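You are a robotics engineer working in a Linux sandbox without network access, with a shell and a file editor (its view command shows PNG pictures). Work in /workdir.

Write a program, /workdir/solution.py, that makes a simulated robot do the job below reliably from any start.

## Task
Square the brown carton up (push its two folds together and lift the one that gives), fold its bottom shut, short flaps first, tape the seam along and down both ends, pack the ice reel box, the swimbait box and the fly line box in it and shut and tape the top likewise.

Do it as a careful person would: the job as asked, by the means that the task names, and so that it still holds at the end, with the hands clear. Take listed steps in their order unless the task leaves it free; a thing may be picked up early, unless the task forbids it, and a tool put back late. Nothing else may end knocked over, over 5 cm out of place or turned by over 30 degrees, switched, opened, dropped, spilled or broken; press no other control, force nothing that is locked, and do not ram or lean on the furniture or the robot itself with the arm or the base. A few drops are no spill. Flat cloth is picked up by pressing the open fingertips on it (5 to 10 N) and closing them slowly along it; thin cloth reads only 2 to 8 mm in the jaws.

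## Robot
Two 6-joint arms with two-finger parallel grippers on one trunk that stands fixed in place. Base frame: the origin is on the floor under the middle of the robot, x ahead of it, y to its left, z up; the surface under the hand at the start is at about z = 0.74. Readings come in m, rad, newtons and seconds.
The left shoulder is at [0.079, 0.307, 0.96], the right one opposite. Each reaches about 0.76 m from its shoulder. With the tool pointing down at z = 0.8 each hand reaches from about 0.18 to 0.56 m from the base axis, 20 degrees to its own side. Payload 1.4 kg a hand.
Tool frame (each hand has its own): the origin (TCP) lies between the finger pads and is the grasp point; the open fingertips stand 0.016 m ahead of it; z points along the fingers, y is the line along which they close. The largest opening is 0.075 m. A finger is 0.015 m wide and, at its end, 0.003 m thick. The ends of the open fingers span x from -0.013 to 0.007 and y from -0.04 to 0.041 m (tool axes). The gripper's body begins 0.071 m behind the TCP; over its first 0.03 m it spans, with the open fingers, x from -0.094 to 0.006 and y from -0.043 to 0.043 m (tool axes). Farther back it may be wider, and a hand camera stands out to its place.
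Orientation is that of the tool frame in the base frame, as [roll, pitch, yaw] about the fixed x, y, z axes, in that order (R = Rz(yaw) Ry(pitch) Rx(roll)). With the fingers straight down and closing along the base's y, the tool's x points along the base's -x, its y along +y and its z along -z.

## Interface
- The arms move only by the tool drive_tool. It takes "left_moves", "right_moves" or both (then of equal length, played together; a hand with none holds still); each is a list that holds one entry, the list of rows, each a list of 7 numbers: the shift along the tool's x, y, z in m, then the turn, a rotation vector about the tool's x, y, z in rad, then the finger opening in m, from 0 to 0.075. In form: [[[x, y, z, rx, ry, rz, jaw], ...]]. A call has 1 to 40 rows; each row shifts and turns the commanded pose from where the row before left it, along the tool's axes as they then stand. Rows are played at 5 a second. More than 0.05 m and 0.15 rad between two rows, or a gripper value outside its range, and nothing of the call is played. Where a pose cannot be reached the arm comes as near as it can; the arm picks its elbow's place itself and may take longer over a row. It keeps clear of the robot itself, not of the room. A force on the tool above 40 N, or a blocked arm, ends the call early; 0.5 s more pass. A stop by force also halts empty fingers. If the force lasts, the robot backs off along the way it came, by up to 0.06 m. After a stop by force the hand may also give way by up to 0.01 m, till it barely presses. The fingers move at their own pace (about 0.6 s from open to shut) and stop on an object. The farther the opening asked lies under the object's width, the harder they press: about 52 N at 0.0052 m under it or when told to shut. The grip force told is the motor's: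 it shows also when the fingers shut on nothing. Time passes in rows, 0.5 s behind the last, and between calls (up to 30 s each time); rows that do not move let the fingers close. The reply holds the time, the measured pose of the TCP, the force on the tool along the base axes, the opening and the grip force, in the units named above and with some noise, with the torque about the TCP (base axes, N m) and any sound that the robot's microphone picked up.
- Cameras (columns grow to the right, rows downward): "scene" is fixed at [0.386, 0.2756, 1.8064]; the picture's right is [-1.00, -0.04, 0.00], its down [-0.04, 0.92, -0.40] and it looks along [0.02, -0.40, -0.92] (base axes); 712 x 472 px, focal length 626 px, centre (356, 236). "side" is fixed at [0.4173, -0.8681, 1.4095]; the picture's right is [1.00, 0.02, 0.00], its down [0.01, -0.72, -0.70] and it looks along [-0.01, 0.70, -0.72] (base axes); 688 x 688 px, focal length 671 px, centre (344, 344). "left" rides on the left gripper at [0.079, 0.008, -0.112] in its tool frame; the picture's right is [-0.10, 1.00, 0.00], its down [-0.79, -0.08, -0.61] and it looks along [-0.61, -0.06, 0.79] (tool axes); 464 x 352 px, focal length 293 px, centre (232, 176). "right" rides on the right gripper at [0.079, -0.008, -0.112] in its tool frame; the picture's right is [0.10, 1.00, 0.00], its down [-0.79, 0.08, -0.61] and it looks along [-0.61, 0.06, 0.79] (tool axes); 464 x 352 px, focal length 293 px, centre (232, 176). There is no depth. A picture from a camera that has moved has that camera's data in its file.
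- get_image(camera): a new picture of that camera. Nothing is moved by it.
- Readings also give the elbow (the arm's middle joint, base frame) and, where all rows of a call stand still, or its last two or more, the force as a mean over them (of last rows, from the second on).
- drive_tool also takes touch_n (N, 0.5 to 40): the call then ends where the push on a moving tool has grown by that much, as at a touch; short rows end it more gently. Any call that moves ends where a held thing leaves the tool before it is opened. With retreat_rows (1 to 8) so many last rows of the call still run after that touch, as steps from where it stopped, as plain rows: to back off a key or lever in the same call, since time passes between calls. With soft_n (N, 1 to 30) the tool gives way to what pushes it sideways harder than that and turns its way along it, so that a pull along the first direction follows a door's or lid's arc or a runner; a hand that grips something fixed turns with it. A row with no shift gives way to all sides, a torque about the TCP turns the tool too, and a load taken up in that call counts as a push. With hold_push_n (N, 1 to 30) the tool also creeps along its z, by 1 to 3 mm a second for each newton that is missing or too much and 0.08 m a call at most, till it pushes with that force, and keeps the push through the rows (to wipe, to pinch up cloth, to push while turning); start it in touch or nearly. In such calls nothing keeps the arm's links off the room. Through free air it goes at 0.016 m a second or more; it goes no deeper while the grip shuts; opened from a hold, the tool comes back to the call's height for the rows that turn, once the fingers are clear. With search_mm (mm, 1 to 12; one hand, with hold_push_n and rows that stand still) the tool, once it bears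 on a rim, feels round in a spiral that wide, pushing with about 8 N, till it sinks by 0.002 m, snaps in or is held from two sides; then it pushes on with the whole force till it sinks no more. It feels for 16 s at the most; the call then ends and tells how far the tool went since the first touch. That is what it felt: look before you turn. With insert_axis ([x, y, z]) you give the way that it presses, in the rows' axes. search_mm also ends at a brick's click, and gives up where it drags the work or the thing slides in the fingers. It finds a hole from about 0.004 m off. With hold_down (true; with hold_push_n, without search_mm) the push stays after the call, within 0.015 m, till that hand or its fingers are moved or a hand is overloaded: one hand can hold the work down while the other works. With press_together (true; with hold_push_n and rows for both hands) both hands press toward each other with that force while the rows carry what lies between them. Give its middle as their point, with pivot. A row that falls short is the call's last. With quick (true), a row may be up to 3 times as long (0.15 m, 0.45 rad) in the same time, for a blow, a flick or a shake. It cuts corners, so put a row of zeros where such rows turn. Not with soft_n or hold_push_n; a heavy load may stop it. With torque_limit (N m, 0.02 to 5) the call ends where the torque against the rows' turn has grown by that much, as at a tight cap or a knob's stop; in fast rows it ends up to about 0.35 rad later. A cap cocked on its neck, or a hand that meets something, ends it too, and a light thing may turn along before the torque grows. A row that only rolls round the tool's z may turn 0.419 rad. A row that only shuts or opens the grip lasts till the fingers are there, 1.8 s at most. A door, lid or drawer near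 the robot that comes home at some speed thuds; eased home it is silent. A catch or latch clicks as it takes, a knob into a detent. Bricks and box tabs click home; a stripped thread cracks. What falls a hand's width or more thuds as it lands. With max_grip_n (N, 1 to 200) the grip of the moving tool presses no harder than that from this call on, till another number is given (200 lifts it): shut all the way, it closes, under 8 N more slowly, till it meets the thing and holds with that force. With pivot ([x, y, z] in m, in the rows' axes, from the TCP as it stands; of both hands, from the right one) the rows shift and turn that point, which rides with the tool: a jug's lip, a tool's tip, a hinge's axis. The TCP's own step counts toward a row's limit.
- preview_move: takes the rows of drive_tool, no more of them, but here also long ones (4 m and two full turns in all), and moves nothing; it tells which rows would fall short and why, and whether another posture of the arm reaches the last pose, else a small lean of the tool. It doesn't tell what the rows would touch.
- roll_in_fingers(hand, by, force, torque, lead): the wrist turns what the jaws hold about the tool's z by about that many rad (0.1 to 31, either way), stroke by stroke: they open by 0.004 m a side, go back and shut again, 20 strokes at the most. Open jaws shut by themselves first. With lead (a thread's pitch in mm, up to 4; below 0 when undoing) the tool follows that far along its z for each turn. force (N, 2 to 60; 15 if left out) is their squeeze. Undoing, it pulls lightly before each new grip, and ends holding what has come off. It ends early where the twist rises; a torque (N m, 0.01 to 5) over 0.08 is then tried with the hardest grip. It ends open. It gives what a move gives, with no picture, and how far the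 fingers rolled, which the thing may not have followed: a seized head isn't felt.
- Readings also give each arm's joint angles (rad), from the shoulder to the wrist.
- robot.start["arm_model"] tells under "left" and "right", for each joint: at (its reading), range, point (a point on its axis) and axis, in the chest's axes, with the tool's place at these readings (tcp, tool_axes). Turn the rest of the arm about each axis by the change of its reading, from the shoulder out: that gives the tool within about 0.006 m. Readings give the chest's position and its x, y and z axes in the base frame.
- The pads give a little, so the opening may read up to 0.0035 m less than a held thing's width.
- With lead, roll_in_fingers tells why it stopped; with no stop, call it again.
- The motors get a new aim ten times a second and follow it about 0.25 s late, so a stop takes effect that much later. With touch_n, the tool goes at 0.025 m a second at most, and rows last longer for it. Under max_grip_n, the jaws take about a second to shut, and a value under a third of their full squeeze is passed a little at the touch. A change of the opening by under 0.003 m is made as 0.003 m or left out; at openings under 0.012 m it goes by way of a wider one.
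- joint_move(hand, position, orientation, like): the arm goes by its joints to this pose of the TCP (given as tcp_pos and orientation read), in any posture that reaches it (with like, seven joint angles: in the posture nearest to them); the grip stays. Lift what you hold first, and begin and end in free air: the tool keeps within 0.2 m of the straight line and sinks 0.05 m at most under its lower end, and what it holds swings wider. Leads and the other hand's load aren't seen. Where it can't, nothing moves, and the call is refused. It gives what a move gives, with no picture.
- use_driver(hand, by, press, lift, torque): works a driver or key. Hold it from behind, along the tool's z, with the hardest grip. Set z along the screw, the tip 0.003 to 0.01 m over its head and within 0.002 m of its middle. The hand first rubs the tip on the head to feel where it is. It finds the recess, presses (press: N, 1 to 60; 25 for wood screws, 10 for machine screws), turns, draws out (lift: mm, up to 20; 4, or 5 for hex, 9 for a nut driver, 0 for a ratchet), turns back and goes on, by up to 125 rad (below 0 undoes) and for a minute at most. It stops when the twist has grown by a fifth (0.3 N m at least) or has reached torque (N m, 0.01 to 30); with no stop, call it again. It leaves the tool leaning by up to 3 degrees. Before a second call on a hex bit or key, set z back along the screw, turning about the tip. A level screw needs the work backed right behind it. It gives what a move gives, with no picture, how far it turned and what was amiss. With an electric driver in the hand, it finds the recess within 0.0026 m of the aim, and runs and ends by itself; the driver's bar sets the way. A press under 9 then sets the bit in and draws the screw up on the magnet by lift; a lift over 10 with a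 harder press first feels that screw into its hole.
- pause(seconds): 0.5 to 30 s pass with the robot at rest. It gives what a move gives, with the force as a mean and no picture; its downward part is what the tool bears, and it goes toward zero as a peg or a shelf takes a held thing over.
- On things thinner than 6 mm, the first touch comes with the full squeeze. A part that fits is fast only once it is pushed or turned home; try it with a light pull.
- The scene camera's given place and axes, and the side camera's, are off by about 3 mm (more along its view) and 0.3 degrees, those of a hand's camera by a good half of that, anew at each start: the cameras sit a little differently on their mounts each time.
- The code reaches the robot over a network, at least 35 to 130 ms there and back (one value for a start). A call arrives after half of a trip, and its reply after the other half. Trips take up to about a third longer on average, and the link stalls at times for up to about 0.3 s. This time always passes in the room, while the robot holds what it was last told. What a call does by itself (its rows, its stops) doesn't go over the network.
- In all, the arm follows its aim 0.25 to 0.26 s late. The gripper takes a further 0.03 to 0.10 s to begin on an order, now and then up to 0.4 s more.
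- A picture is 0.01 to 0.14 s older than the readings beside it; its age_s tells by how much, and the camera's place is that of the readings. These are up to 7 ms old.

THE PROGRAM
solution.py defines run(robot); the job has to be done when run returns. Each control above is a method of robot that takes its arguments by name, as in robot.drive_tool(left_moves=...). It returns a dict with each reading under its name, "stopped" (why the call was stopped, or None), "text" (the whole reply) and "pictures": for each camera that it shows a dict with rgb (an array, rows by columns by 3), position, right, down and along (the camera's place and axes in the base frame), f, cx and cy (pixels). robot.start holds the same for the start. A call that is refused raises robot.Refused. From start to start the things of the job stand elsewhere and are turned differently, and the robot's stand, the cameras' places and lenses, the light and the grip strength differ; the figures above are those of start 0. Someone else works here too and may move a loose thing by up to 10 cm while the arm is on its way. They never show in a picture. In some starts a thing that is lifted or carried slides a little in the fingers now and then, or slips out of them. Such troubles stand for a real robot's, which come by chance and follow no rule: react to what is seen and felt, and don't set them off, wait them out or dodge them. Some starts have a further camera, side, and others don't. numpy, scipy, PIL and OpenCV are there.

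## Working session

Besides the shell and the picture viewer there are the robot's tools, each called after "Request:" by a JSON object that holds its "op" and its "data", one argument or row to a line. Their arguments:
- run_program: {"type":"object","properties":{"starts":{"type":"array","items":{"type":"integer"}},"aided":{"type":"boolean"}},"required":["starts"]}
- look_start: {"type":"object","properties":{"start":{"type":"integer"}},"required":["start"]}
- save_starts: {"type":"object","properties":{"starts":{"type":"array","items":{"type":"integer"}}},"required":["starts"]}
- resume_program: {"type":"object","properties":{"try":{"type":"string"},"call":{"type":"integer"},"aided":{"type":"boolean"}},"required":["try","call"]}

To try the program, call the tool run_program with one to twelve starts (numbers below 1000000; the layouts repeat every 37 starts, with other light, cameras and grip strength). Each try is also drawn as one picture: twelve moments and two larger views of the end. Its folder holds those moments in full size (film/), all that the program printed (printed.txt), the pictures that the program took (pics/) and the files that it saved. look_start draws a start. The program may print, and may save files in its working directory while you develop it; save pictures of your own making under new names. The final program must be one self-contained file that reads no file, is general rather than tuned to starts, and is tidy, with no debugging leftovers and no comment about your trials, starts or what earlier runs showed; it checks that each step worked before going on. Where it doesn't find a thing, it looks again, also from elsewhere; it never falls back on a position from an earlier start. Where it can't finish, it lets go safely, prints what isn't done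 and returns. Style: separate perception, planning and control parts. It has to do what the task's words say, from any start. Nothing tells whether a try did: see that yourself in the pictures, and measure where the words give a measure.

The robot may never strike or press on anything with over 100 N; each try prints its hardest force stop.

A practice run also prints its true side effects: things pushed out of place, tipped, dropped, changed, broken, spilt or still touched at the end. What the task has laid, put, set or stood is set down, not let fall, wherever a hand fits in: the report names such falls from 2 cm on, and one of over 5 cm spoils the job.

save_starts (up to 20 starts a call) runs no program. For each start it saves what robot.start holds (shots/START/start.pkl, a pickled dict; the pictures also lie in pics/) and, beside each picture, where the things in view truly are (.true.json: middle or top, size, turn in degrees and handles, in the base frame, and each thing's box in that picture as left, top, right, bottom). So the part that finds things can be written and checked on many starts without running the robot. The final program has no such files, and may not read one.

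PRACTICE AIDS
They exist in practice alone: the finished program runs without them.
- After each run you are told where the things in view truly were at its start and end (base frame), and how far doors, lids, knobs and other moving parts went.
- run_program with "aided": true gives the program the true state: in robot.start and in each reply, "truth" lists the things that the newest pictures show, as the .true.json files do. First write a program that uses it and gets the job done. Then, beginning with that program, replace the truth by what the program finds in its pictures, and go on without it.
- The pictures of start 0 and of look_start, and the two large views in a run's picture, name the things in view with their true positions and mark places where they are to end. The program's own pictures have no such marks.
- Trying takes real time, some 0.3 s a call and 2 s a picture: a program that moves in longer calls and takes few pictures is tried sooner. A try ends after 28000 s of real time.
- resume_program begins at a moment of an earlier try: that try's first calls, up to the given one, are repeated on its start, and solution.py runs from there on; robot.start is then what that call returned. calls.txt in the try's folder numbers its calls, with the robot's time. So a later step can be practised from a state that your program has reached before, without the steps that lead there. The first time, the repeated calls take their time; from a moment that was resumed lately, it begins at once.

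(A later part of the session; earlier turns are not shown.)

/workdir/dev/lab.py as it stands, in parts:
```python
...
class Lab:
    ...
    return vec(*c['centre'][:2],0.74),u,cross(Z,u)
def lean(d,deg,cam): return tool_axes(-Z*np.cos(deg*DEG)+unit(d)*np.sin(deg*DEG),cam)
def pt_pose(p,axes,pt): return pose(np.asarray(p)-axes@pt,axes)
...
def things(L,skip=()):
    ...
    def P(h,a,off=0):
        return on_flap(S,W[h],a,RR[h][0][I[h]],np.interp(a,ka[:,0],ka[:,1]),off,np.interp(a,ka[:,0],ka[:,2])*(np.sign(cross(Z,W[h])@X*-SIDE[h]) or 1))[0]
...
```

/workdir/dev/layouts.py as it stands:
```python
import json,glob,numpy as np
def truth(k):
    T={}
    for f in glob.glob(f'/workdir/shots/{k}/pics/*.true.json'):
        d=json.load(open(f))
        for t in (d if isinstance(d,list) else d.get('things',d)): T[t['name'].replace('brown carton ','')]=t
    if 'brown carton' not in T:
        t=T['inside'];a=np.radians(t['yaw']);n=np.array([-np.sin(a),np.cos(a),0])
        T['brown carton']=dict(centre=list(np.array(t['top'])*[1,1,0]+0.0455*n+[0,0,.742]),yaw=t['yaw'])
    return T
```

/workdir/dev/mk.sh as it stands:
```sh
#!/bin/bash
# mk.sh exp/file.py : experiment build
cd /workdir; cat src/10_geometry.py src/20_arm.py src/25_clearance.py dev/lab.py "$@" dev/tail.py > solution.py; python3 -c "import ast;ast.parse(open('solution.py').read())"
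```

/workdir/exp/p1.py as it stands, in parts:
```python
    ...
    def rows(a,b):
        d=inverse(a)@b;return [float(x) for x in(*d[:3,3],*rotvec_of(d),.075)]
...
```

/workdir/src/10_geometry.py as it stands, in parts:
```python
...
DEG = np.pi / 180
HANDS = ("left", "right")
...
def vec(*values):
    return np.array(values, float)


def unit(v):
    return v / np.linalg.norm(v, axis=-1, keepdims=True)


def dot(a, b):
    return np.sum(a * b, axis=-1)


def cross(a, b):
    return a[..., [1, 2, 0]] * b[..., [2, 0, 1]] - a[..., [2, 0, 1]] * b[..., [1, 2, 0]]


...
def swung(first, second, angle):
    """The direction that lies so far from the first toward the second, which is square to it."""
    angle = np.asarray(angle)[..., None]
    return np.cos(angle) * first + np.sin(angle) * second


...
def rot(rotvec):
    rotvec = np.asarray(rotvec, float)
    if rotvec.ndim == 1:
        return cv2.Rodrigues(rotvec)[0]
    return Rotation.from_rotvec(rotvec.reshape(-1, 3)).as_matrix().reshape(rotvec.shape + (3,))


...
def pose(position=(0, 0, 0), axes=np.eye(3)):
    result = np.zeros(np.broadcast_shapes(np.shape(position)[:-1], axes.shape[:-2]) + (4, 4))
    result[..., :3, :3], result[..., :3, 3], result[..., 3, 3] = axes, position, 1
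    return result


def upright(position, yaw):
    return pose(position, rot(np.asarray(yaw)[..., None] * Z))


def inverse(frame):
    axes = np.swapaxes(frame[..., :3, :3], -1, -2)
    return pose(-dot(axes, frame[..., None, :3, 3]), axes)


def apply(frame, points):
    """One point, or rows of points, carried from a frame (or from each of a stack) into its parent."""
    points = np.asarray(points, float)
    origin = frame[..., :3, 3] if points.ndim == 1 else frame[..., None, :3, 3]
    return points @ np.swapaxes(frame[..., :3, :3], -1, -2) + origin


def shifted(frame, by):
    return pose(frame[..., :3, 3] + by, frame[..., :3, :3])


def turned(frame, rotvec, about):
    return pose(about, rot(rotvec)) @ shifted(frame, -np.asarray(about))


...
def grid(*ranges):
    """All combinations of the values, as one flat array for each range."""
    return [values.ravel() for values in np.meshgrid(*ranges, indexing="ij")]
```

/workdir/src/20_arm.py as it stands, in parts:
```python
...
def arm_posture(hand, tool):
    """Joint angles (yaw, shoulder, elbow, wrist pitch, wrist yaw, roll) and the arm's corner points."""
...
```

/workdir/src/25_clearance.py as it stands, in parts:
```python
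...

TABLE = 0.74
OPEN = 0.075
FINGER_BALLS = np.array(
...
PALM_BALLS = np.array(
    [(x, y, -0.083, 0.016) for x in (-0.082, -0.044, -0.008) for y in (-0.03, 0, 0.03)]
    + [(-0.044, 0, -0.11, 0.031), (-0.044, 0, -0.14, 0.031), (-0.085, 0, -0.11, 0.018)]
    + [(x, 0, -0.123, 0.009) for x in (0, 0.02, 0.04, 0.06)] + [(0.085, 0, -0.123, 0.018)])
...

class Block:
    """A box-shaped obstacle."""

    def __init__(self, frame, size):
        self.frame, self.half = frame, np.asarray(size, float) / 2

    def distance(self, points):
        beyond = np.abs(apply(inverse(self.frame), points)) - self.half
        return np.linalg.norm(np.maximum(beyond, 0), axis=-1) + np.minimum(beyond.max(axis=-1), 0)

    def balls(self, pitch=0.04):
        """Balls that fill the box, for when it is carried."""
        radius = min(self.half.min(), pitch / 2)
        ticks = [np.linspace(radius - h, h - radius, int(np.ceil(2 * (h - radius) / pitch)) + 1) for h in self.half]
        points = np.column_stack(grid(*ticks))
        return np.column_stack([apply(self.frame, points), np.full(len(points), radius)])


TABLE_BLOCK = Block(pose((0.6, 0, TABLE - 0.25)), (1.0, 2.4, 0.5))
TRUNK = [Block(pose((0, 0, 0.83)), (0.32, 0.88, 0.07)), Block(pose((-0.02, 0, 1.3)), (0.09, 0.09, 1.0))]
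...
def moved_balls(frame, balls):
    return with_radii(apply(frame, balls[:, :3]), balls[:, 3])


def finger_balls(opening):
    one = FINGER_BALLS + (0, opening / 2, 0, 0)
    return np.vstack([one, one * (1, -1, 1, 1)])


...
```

View /workdir/v/a.jpg

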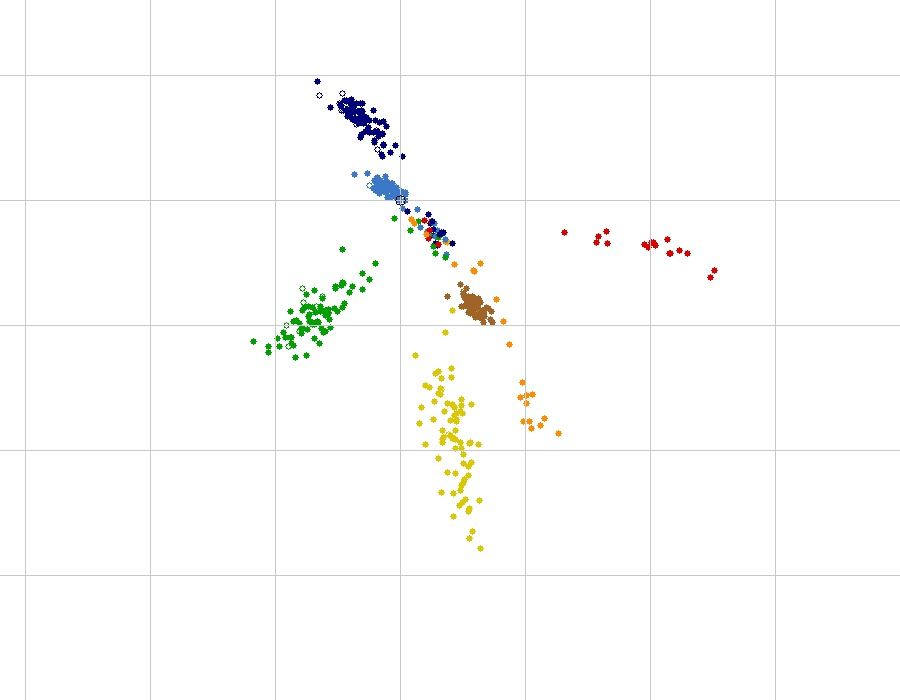

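```bash
cd /workdir && cat > src/22_shapes.py <<'E'
# ----------------------------------------------------------------------------------------------
# Shapes of the things. A carton's frame lies amid its walls, x along the seam, z toward the end at work
# ----------------------------------------------------------------------------------------------

TABLE = 0.74
BOARD, FLAP = 0.0035, 0.0764
INSIDE = vec(0.22, 0.15)
SHORT, LONG = (X, -X), (Y, -Y)
CORNERS = np.column_stack(grid(*[[-1, 1]] * 3))


class Block:
    """A box."""

    def __init__(self, frame, size):
        self.frame, self.half = frame, np.asarray(size, float) / 2

    def moved(self, frame):
        return Block(frame @ self.frame, 2 * self.half)

    def corners(self):
        return apply(self.frame, CORNERS * self.half)

    def distance(self, points):
        beyond = np.abs(apply(inverse(self.frame), points)) - self.half
        return np.linalg.norm(np.maximum(beyond, 0), axis=-1) + np.minimum(beyond.max(axis=-1), 0)

    def balls(self, pitch=0.04):
        """Balls that fill the box, for when it is carried."""
        radius = min(self.half.min(), pitch / 2)
        ticks = [np.linspace(radius - h, h - radius, int(np.ceil(2 * (h - radius) / pitch)) + 1) for h in self.half]
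        points = np.column_stack(grid(*ticks))
        return np.column_stack([apply(self.frame, points), np.full(len(points), radius)])


def moved(frame, blocks):
    return [block.moved(frame) for block in blocks]


def crease(side):
    """The middle of the upper crease of the wall that faces this way."""
    return side * (np.append(INSIDE, 0) + BOARD) / 2 + Z * (0.0467 if side[0] else 0.0506)


def span(side):
    return INSIDE[1] if side[0] else INSIDE[0]


def wall(side):
    return Block(pose(crease(side) * (1, 1, 0), np.column_stack([Z, cross(side, Z), side])),
                 (2 * crease(side)[2], span(side), BOARD))


def flap(side, angle, end=1):
    """A flap of the upper (1) or lower (-1) end; its x runs out from the crease and its z faces outward."""
    out, face = swung(end * Z, -side, angle), swung(side, end * Z, angle)
    return Block(pose(crease(side) * (1, 1, end) + out * FLAP / 2, np.column_stack([out, cross(face, out), face])),
                 (FLAP, span(side) - 2 * BOARD, BOARD))


def carton(upper=(0, 0, 0, 0), lower=(0, 0, 0, 0), lean=0.0):
    """Walls and flaps. The angles are those of the short and then the long flaps; lean skews the walls."""
    hinge = -INSIDE[1] / 2 * Y
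    top = turned(pose(), lean * Z, hinge)[:3, :3] @ (INSIDE[1] * Y) - INSIDE[1] * Y
    blocks = []
    for side, high, low in zip(SHORT + LONG, upper, lower):
        if side[0]:
            place = turned(pose(), lean * Z, hinge + side * INSIDE[0] / 2)
        else:
            place = pose(top * max(side[1], 0))
        blocks += moved(shifted(place, -top / 2), [wall(side), flap(side, high), flap(side, low, -1)])
    return blocks


def lying(place, opened):
    """Carton frame and lean where it lies on a long wall. The place's x runs to the fold that lifts."""
    height = BOARD + INSIDE[1] / 2 * np.sin(opened)
    frame = place @ pose(height * Z + INSIDE[1] / 2 * np.cos(opened) * X, np.column_stack([X, Z, -Y]))
    return frame, opened - np.pi / 2


def lying_carton(place, opened):
    frame, lean = lying(place, opened)
    return moved(frame, carton(lean=lean))


E
python3 - <<'E'
s=open('/workdir/src/25_clearance.py').read()
a=s.index('class Block');b=s.index('TABLE_BLOCK =')
s=s[:a].rstrip('\n')+'\n'+s[b:];s=s.replace('TABLE = 0.74\n','')
open('/workdir/src/25_clearance.py','w').write(s)
import re
s=open('/workdir/dev/lab.py').read()
s=re.sub(r'\bcarton\(L\)','tcarton(L)',s);s=re.sub(r'\bcrease\(','lcrease(',s);s=re.sub(r'\bdef lean\(','def lean(',s)
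open('/workdir/dev/lab.py','w').write(s)
E
sed -i 's#src/20_arm.py src/25#src/20_arm.py src/22_shapes.py src/25#' dev/mk.sh
cat > src/30_vision.py <<'E'
# ----------------------------------------------------------------------------------------------
# Perception: pictures, colours and fitting outlines
# ----------------------------------------------------------------------------------------------

# Each colour is a line of (log red/green, log blue/green) values from pale to deep, with a tolerance.
COLOURS = {
    "card": ((0.27, -0.38), (0.40, -0.62), 0.13),
    "blue": ((-0.27, 0.46), (-0.70, 0.95), 0.17),
    "green": ((-0.36, -0.42), (-1.20, -0.95), 0.24),
    "yellow": ((0.20, -0.90), (0.32, -2.40), 0.19),
    "red": ((0.90, -0.10), (1.80, -0.20), 0.30),
    "orange": ((0.47, -0.85), (0.66, -1.50), 0.15),
}
EDGES = [(a, b) for a, b in itertools.combinations(range(8), 2) if np.abs(CORNERS[a] - CORNERS[b]).sum() == 2]


def sample(image, pixels):
    flat = pixels.reshape(-1, 2)[:, ::-1].T
    planes = image.reshape(*image.shape[:2], -1)
    values = [ndimage.map_coordinates(planes[..., k], flat, order=1, mode="nearest") for k in range(planes.shape[2])]
    return np.stack(values, axis=-1).reshape(pixels.shape[:-1] + image.shape[2:])


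class View:
    """A picture with its camera's pose and a mask of the parts in which the robot is not in the way."""

    def __init__(self, picture):
        self.rgb = np.asarray(picture["rgb"], np.float32)
        self.frame = pose(picture["position"], unit(np.array([picture[k] for k in ("right", "down", "along")])).T)
        self.focal, self.centre = picture["f"], vec(picture["cx"], picture["cy"]) - 0.5
        self.free = np.ones(self.rgb.shape[:2], np.uint8)
        smooth = cv2.GaussianBlur(self.rgb, (0, 0), 0.7) + 3
        self.chroma = np.log(smooth[..., [0, 2]] / smooth[..., 1:2])
        self.likeness = {}

    def like(self, colour):
        """For each pixel, from 0 to 1, how well it matches the colour."""
        if colour not in self.likeness:
            pale, deep, tolerance = map(np.float32, COLOURS[colour])
            share = np.clip(dot(self.chroma - pale, deep - pale) / dot(deep - pale, deep - pale), 0, 1)
            off = self.chroma - pale - share[..., None] * (deep - pale)
            self.likeness[colour] = 1 / (1 + (dot(off, off) / tolerance ** 2) ** 2)
        return self.likeness[colour]

    def project(self, points, frame=None):
        local = apply(inverse(self.frame if frame is None else frame), points)
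        return self.centre + self.focal * local[..., :2] / np.maximum(local[..., 2:], 0.01)

    def depth(self, points):
        return (points - self.frame[:3, 3]) @ self.frame[:3, 2]

    def rays(self, pixels):
        local = np.concatenate([(pixels - self.centre) / self.focal, np.ones(pixels.shape[:-1] + (1,))], axis=-1)
        return local @ self.frame[:3, :3].T

    def on_level(self, pixels, height):
        rays = self.rays(pixels)
        return self.frame[:3, 3] + rays * (height - self.frame[2, 3]) / np.minimum(rays[..., 2:], -1e-3)

    def lookup(self, image, pixels, outside=0):
        column, row = np.moveaxis(np.rint(pixels).astype(int), -1, 0)
        within = (column >= 0) & (column < image.shape[1]) & (row >= 0) & (row < image.shape[0])
        return np.where(within, image[row * within, column * within], outside)

    def cover(self, blocks):
        """The pixels that these blocks would cover."""
        mask = np.zeros_like(self.free)
        for block in blocks:
            corners = block.corners()
            if self.depth(corners).max() > 0.02:
                cv2.fillConvexPoly(mask, cv2.convexHull(np.int32(8 * self.project(corners))), 1, shift=3)
        return mask

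    def hide(self, balls, margin=2):
        """Leave out what lies behind these balls."""
        for pixel, depth, radius in zip(self.project(balls[:, :3]), self.depth(balls[:, :3]), balls[:, 3]):
            if depth > 0.03:
                cv2.circle(self.free, tuple(map(int, pixel)), int(self.focal * radius / depth + margin), 0, -1)


class Outline:
    """Points on the silhouette of some blocks, as one view would show it, with their outward normals."""

    def __init__(self, view, blocks, hidden=(), pitch=7):
        self.view = view
        owners, points, normals = [np.zeros(0, int)], [np.zeros((0, 3))], [np.zeros((0, 2))]
        for index, block in enumerate(blocks):
            facing = CORNERS * apply(inverse(block.frame), view.frame[:3, 3]) > block.half
            corners = view.project(block.corners())
            for a, b in EDGES:
                if facing[a][CORNERS[a] == CORNERS[b]].sum() != 1:
                    continue
                length = np.linalg.norm(corners[b] - corners[a])
                count = int(min(length, 600) / pitch)
                normal = (corners[b] - corners[a])[::-1] * (1, -1) / max(length, 1e-6)
                shares = (np.arange(count)[:, None] + 0.5) / max(count, 1)
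                owners.append(np.full(count, index))
                points.append((CORNERS[a] + shares * (CORNERS[b] - CORNERS[a])) * block.half)
                normals.append(np.tile(normal * np.sign(normal @ (corners[a] - corners.mean(axis=0))), (count, 1)))
        self.owners, self.points, self.normals = map(np.concatenate, (owners, points, normals))
        places = self.places(blocks)
        pixels, covered, free = view.project(places), view.cover(blocks), view.free & ~view.cover(hidden)
        keep = view.depth(places) > 0.03
        for out in (-3, 0, 3):
            keep &= view.lookup(free, pixels + out * self.normals) > 0
        for out in (2, 4):
            keep &= view.lookup(covered, pixels + out * self.normals) == 0
        self.owners, self.points, self.normals, self.pixels = (
            values[keep] for values in (self.owners, self.points, self.normals, pixels))
        self.edges, self.weights = self.pixels, np.zeros(len(self.pixels))

    def places(self, blocks):
        frames = np.array([block.frame for block in blocks])[self.owners]
        return dot(frames[:, :3, :3], self.points[:, None]) + frames[:, :3, 3]

    def search(self, colour, reach):
        """Find along each normal where the colour ends, within so many pixels."""
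        steps = np.arange(-reach - 3, reach + 4)
        lines = self.pixels[:, None] + steps[:, None] * self.normals[:, None]
        likeness = sample(self.view.like(colour), lines)
        free = ndimage.minimum_filter1d(self.view.lookup(self.view.free, lines), 7, axis=1)
        drops = (free * ndimage.correlate1d(likeness, vec(1, 1, 1, 0, -1, -1, -1) / 3, axis=1))[:, 3:-3]
        best = np.argmax(drops * (1 - 0.3 * (steps[3:-3] / reach) ** 2), axis=1)
        self.weights = np.clip(2 * drops[np.arange(len(best)), best] - 0.5, 0, 1)
        offsets = steps[3:-3][best].astype(float)
        for _ in range(2):
            across = offsets[:, None] + np.linspace(-2.5, 2.5, 11)
            rgb = sample(self.view.rgb, self.pixels[:, None] + across[..., None] * self.normals[:, None])
            contrast = unit(rgb[:, :2].mean(axis=1) - rgb[:, -2:].mean(axis=1) + 1e-3)
            contrast -= 0.8 * contrast.mean(axis=1, keepdims=True)
            falls = np.maximum(-np.diff(dot(rgb, contrast[:, None]), axis=1), 1e-3) ** 2
            offsets = dot(falls, across[:, 1:] - 0.25) / falls.sum(axis=1)
        self.edges = self.pixels + offsets[:, None] * self.normals
        return self

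    def misses(self, blocks, frame=None):
        """How many pixels the points lie beyond their edges."""
        return dot(self.view.project(self.places(blocks), frame) - self.edges, self.normals)


def adjust(misses, weights, values, expected, spread, width):
    """Robust Gauss-Newton steps toward small weighted misses, with a prior on the values."""
    base = misses(values)
    slopes = np.column_stack([(misses(values + 0.01 * step) - base) * 100 for step in np.diag(spread)])
    change, prior = np.zeros(len(values)), (values - expected) / spread
    for scale in width * vec(3, 2, 1.5, 1, 1, 1):
        trust = weights / (1 + ((base + slopes @ change) / scale) ** 2) ** 2 / width ** 2
        normal = slopes.T @ (slopes * trust[:, None]) + np.eye(len(values))
        change = -np.linalg.solve(normal, slopes.T @ (trust * base) + prior)
    return values + change * spread, np.sqrt(np.diag(np.linalg.inv(normal))) * spread


E
cat > dev/vis.py <<'E'
import sys,json,glob,pickle,os;sys.path[:0]=['/workdir','/workdir/dev']
exec(''.join(open(f).read() for f in sorted(glob.glob('/workdir/src/[1-3]*.py'))))
np.set_printoptions(precision=3,suppress=True,linewidth=200)
from layouts import truth
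def load(f):
    p=json.load(open(f[:-4]+'.json'));p['rgb']=cv2.imread(f)[...,::-1];return p
def draw(view,outlines=(),blocks=(),scale=1,mask=True):
    im=view.rgb[...,::-1].copy()
    if mask:im[view.free==0]*=.5
    im=cv2.resize(im.astype(np.uint8),None,fx=scale,fy=scale,interpolation=cv2.INTER_CUBIC);P=lambda p:tuple(int(v) for v in np.clip((p+.5)*scale*8-4,-1e5,1e5))
    for b in blocks:
        c=view.project(b.corners())
        for i,j in EDGES:cv2.line(im,P(c[i]),P(c[j]),(255,0,255),1,cv2.LINE_AA,3)
    for o in outlines:
        for p,e,w in zip(o.pixels,o.edges,o.weights):
            cv2.circle(im,P(p),8,(255,0,255),-1,cv2.LINE_AA,3)
            if w>.1:cv2.circle(im,P(e),8,(0,255,0),-1,cv2.LINE_AA,3)
    return im
def sheet(ims,cols,w=None,out='/workdir/v/a.jpg'):
    w=w or ims[0].shape[1];ims=[cv2.resize(i,(w,int(i.shape[0]*w/i.shape[1])),interpolation=cv2.INTER_AREA) for i in ims];rows=[]
    for k in range(0,len(ims),cols):
        r=ims[k:k+cols];h=max(i.shape[0] for i in r);R=np.zeros((h,w*cols,3),np.uint8)
        for j,i in enumerate(r):R[:i.shape[0],j*w:j*w+w]=i
        rows.append(R)
    cv2.imwrite(out,np.vstack(rows),[1,88])
def true_place(T):
    c=T['brown carton'];return upright(vec(*c['centre'][:2],TABLE),c['yaw']*DEG)
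E
cat > dev/cal1.py <<'E'
from vis import *
import sys
out={};ims=[]
for s in(5,11):
    st=pickle.load(open(f'/workdir/shots/{s}/start.pkl','rb'));B=lying_carton(true_place(truth(s)),2*DEG)
    for h in HANDS:
        mount=inverse(pose(st[h+'_tcp_pos'],Rotation.from_euler('xyz',st[h+'_orientation']).as_matrix()))@View(st['pictures'][h]).frame
        for f in sorted(glob.glob(f'/workdir/runs/031_start{s}/pics/*{h}.png'))[1:]:
            v=View(load(f));tool=v.frame@inverse(mount);v.hide(moved_balls(tool,np.vstack([finger_balls(.075),PALM_BALLS[:9]])));x=np.zeros(6)
            cam=lambda x:tool@pose(x[:3],rot(x[3:]))@mount
            for reach in(30,20,12,6,4,3):
                v.frame=cam(x);o=Outline(v,B).search('card',reach)
                x,sd=adjust(lambda x:o.misses(B,cam(x)),o.weights,x,0*x,vec(.01,.01,.01,.07,.07,.07),max(reach/4,.7))
            m=o.misses(B,cam(x));q=arm_posture(h,tool)[0]
            print(s,h[0],f[-13:-10].strip('_/'),q.round(2),(1000*x[:3]).round(1),(x[3:]/DEG).round(1),'sd',(1000*sd[:3].max()).round(1),'n',len(m),(o.weights>.3).sum(),np.median(np.abs(m[o.weights>.3])).round(2))
            out.setdefault((s,h),[]).append((f,tool,x,sd,mount));ims.append(draw(v,[o]))
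pickle.dump(out,open('/tmp/cal1.pkl','wb'));sheet(ims[::7][:8],4)
E
python3 dev/cal1.py
```

```text
5 l 00 [-1.15 -0.59  2.38  0.86  0.54  0.85] [-9.4 -2.6 -7.5] [-1.1 -0.6  0.1] sd 2.3 n 101 100 0.47
5 l 00 [-0.2  -0.78  2.23  1.01  0.13  0.48] [-7.9  7.3 -2.9] [ 0.1 -1.2  0.3] sd 9.5 n 65 65 0.45
5 l 01 [-0.2  -0.78  2.23  1.02  0.13  0.48] [1.1 4.  0.1] [-0.4 -2.6  0.4] sd 9.4 n 69 69 0.31
5 l 01 [-0.2  -0.78  2.22  1.01  0.12  0.47] [-7.4  5.3 -3.4] [ 0.1 -1.7  0.3] sd 9.6 n 66 66 0.4
5 l 01 [-0.42  0.01  1.73  1.3  -0.04  1.41] [-1.   6.5 -1.5] [-0.8 -0.5  0.9] sd 2.5 n 107 100 0.35
5 l 01 [-0.46  0.76  1.02  1.24 -0.1   1.62] [-4.1  2.5  2.9] [-1.1 -0.   0.8] sd 3.0 n 113 88 0.2
5 l 02 [ 0.2   0.72  1.55  1.08 -1.1   1.3 ] [-0.9  0.2 -1.6] [-0.7 -0.2  2.9] sd 3.8 n 49 47 0.12
5 l 02 [ 0.14 -0.14  2.46  0.84 -0.87  1.64] [-2.1 -1.3 -0.9] [-1.3  0.   2.5] sd 1.3 n 90 90 0.14
5 l 02 [-0.48 -0.56  2.88 -0.15 -0.25  1.85] [-3.8  1.8 -5.7] [-1.7  0.2  1.3] sd 1.6 n 84 84 0.22
5 l 02 [-0.48 -0.56  2.89 -0.15 -0.24  1.85] [-2.4  1.6 -5.7] [-1.6 -0.   1.1] sd 1.5 n 87 87 0.21
5 l 03 [-0.49 -0.55  2.88 -0.17 -0.25  1.84] [-6.2  5.5 -3.8] [-1.5  0.1  1.5] sd 1.5 n 89 87 0.17
5 l 03 [-0.52  0.28  2.73 -0.99 -0.06  1.75] [-2.7  6.1 -4.6] [-1.3 -0.2  1.1] sd 1.3 n 94 87 0.26
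5 l 03 [-1.17  0.4   2.2   0.16  0.84  1.35] [-7.6  2.9 -8.8] [-0.5  0.3  0.1] sd 1.9 n 136 109 0.15
5 l 03 [-1.19  0.95  0.62  1.34  0.54  0.02] [ -8.3 -12.1   0. ] [-0.8 -0.6  0. ] sd 2.7 n 80 80 0.14
5 l 04 [-0.67  0.12  1.66  1.1  -0.14 -1.69] [ 4.2 -6.3 -1.8] [ 1.  -0.1  0.9] sd 6.3 n 109 109 0.15
5 l 04 [-0.24  0.95  1.24  1.38 -1.17 -1.02] [-1.8  0.2  4.5] [ 0.1 -1.2  2.6] sd 1.1 n 109 80 0.14
5 l 04 [-0.23  0.96  1.23  1.4  -1.17 -1.  ] [-2.6  0.8  4. ] [ 0.2 -1.2  2.5] sd 1.1 n 106 80 0.12
5 l 04 [-0.24  0.96  1.22  1.39 -1.18 -1.01] [-1.7  1.1  5.5] [ 0.  -1.1  2.7] sd 1.2 n 103 74 0.12
5 l 05 [ 0.23  0.3   2.01  0.46 -1.33 -1.35] [ 1.3  1.9 -0.5] [ 0.4 -0.1  2.5] sd 3.2 n 63 61 0.19
5 l 05 [-0.01 -0.76  2.72  0.45 -0.85 -1.7 ] [ 2.6  2.3 -3.3] [ 1.7 -0.2  2.8] sd 2.9 n 90 89 0.13
5 l 05 [-0.72 -0.21  2.7  -0.67 -0.44 -1.78] [ 5.7  1.5 -2.7] [1.5 0.6 2.1] sd 6.9 n 59 49 0.18
5 l 05 [ 0.04  0.36  2.87 -0.97 -1.13 -1.61] [ 4.8 -4.3 -6.4] [0.6 0.1 1.5] sd 1.4 n 81 81 0.18
5 r 061 [ 0.19 -1.    2.44  0.89 -0.05 -1.7 ] [ -9.8  -4.6 -12.6] [ 3.3 -0.6 -4.1] sd 1.8 n 126 123 0.21
5 r 064 [-0.2  -0.02  2.61  0.39  0.65 -1.85] [-5.8 -5.6 -6. ] [ 2.7 -0.7 -5.3] sd 2.1 n 90 90 0.14
5 r 066 [ 0.47  0.16  1.62  1.33 -0.03 -1.71] [-5.4 -4.9 -3. ] [ 2.5 -1.5 -3.7] sd 1.9 n 100 100 0.17
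5 r 068 [ 0.47  0.17  1.61  1.34 -0.03 -1.7 ] [-5.4 -4.6 -2.4] [ 2.4 -1.6 -3.8] sd 1.9 n 98 98 0.16
5 r 071 [ 0.47  0.17  1.61  1.34 -0.04 -1.71] [-3.1 -4.6 -3.2] [ 2.4 -1.5 -3.6] sd 2.0 n 100 100 0.23
5 r 073 [ 0.01  0.75  1.09  1.35  0.21 -1.64] [-0.3 -5.8 -3.4] [ 2.  -1.5 -4. ] sd 1.2 n 112 110 0.18
5 r 076 [ 0.92  0.76  1.56  1.19 -0.82 -0.81] [-10.8   2.1  -2.3] [-0.1 -1.6 -1.8] sd 1.7 n 102 83 0.07
5 r 078 [ 0.21 -0.21  1.83  1.17  0.07  0.18] [-3.7  3.4 -3.5] [-1.3 -1.7 -4.1] sd 3.4 n 91 91 0.21
5 r 081 [ 1.03  0.18  1.88  1.23 -0.63  0.6 ] [ 2.2  8.4 -4.6] [-1.8 -0.7 -2.2] sd 1.8 n 122 118 0.23
5 r 083 [ 1.16 -0.65  2.22  1.24 -0.87  0.13] [-1.3  8.5 -8.6] [-0.6 -1.  -2.5] sd 1.8 n 91 91 0.2
5 r 085 [ 1.16 -0.64  2.22  1.25 -0.87  0.15] [-1.6  7.6 -8.6] [-0.9 -1.2 -2.7] sd 1.8 n 84 84 0.14
5 r 088 [ 1.17 -0.64  2.21  1.25 -0.89  0.15] [-4.3  7.2 -9.9] [-0.6 -0.8 -2.8] sd 1.9 n 79 79 0.2
11 l 00 [-0.24 -0.74  2.76  0.26 -0.31  1.27] [ 4.  10.6 -5.2] [0.9 1.2 2.2] sd 2.1 n 76 74 0.19
11 l 00 [-1.11 -0.38  2.45  0.25  0.4   1.64] [-1.8  1.7 -0.3] [0.1 1.1 3.7] sd 1.8 n 142 141 0.18
11 l 01 [-1.11 -0.38  2.46  0.25  0.42  1.65] [-0.5  1.8  0.1] [0.2 1.3 3.7] sd 1.7 n 142 142 0.17
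11 l 01 [-1.12 -0.38  2.45  0.25  0.41  1.64] [-2.5  2.  -0.4] [-0.1  1.   3.8] sd 1.8 n 139 139 0.18
11 l 01 [-0.66  0.26  2.39 -0.36 -0.38  0.84] [ 4.6  5.4 -1.5] [0.  1.2 2.8] sd 2.0 n 75 75 0.07
11 l 01 [-0.61  0.55  1.69  0.51 -0.48  0.5 ] [2.5 4.8 0.1] [-0.8  1.1  2.9] sd 1.2 n 87 87 0.05
11 l 02 [-1.04 -0.14  1.78  0.99  0.18  0.12] [-2.3 -4.8 -7.1] [-2.2  1.5  2.7] sd 5.6 n 81 81 0.29
11 l 02 [-0.79  0.5   1.24  1.35 -0.07 -0.89] [1.3 0.7 3.7] [-1.2 -1.7  2.7] sd 1.4 n 119 119 0.2
11 l 02 [-0.43  0.12  1.79  1.32 -0.47 -1.13] [-0.6  4.   4.8] [ 0.1 -1.8  3.1] sd 2.9 n 91 88 0.09
11 l 02 [-0.43  0.12  1.8   1.32 -0.47 -1.14] [-0.6  3.3  4. ] [ 0.1 -1.9  2.9] sd 2.8 n 91 85 0.1
11 l 03 [-0.43  0.11  1.79  1.32 -0.48 -1.15] [0.5 3.5 4.8] [ 0.1 -1.9  3.2] sd 2.8 n 94 90 0.1
11 l 03 [ 0.22  0.08  2.16  1.21 -0.97 -1.8 ] [-2.6  6.2  0. ] [ 0.9 -0.2  3.5] sd 3.3 n 107 107 0.4
11 l 03 [-0.42  0.02  2.47  0.26 -0.96 -1.39] [-4.1  3.8 -6.2] [-0.7 -0.7  2.5] sd 4.2 n 98 73 0.21
11 l 03 [ 0.15 -0.88  2.6   0.8  -0.99 -1.7 ] [ 1.   1.  -1.3] [ 0.3 -0.3  2.9] sd 7.1 n 89 88 0.15
11 l 03 [ 0.02  0.19  2.86 -0.82 -1.36 -1.7 ] [-0.8  1.3 -0.2] [ 0.  -0.5  2.7] sd 1.5 n 120 110 0.23
11 l 04 [-0.19  0.88  1.44  1.19 -1.27 -0.52] [-1.2  3.7 -0.6] [-1.  -0.6  2.8] sd 1.1 n 119 94 0.17
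11 l 04 [-0.19  0.9   1.44  1.21 -1.26 -0.51] [-0.6  4.5 -1.2] [-0.9 -0.9  2.8] sd 1.1 n 124 98 0.25
11 l 04 [-0.19  0.89  1.44  1.2  -1.27 -0.52] [-0.7  3.7  0.8] [-1.1 -0.5  2.9] sd 1.1 n 118 95 0.16
```

View /workdir/v/a.jpg

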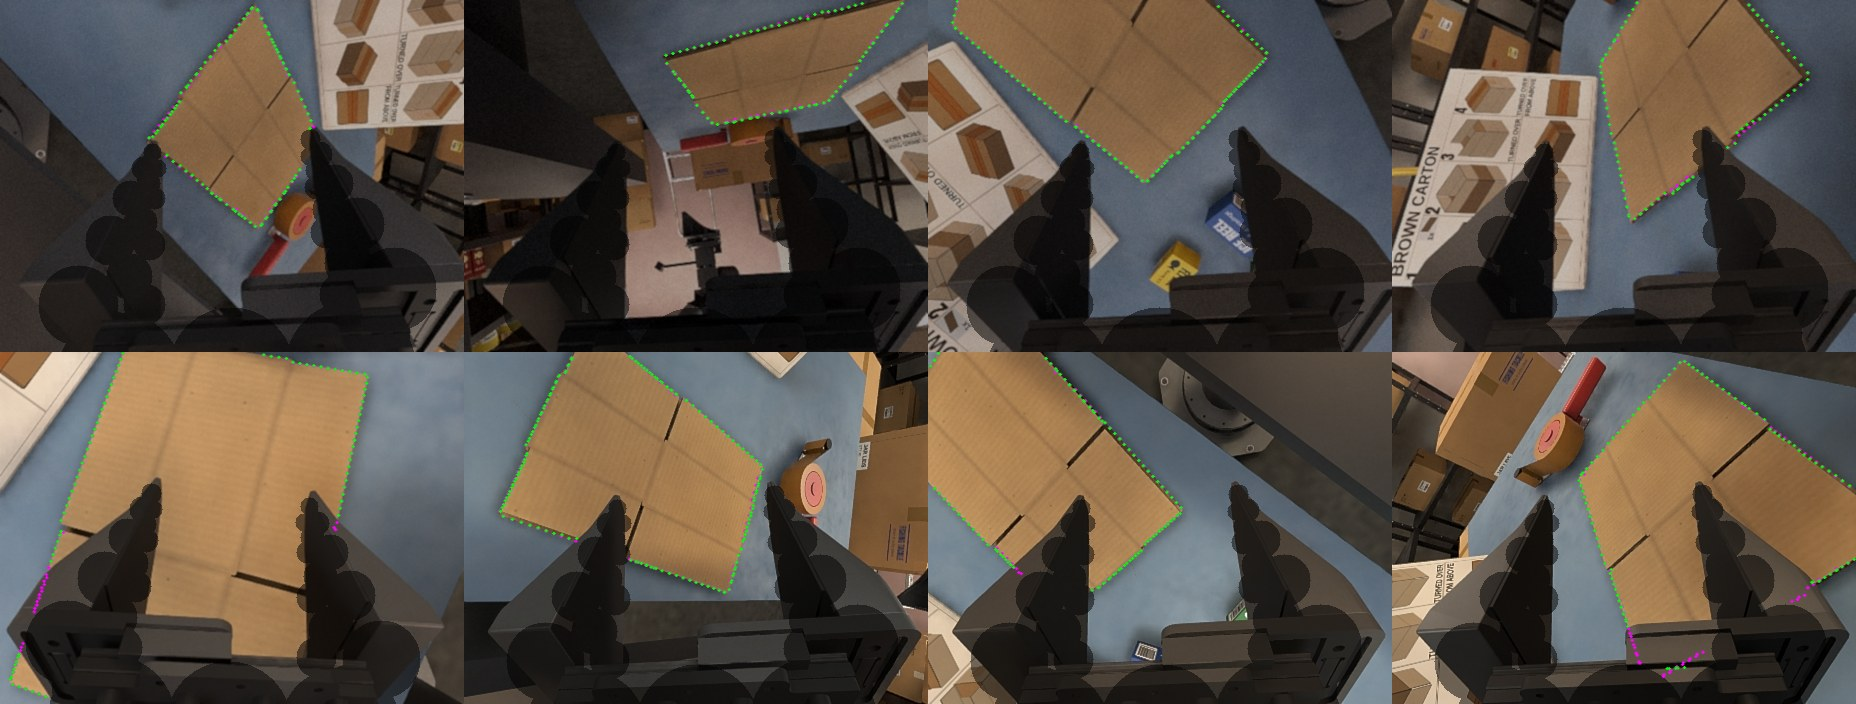

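```bash
cd /workdir; ls; ls src dev exp runs
```

```text
dev
exp
pics
runs
shots
solution.py
src
start0
v
dev:
cal1.py
dry.py
fake.py
fitarm.py
handview.py
lab.py
last.sh
layouts.py
leaf.py
mk.sh
mont.py
nose.py
rect.py
st1.py
st2.py
sum.py
sum2.py
tail.py
vis.py

exp:
c1.py
f1.py
f2.py
f3.py
f4.py
f5.py
f6.py
f7.py
f8.py
f9.py
m1.py
p1.py
r1.py
sq1.py
sq2.py
sq3.py
sq4.py
sq5.py
sq6.py
sq7.py
sq8.py

runs:
003_start0
004_start11
005_start5
006_start5
007_start5
008_start5
009_start3
010_start5
011_start5
012_start5
013_start5
014_start5
015_start5
016_start0
017_start5
018_start5
019_start5
020_start5
021_start5
022_start5
023_start5
024_start5
025_start5
026_start5
027_start5
028_start5
029_start11
029_start5
030_start11
030_start5
031_start11
031_start5

src:
10_geometry.py
20_arm.py
22_shapes.py
25_clearance.py
30_vision.py
```

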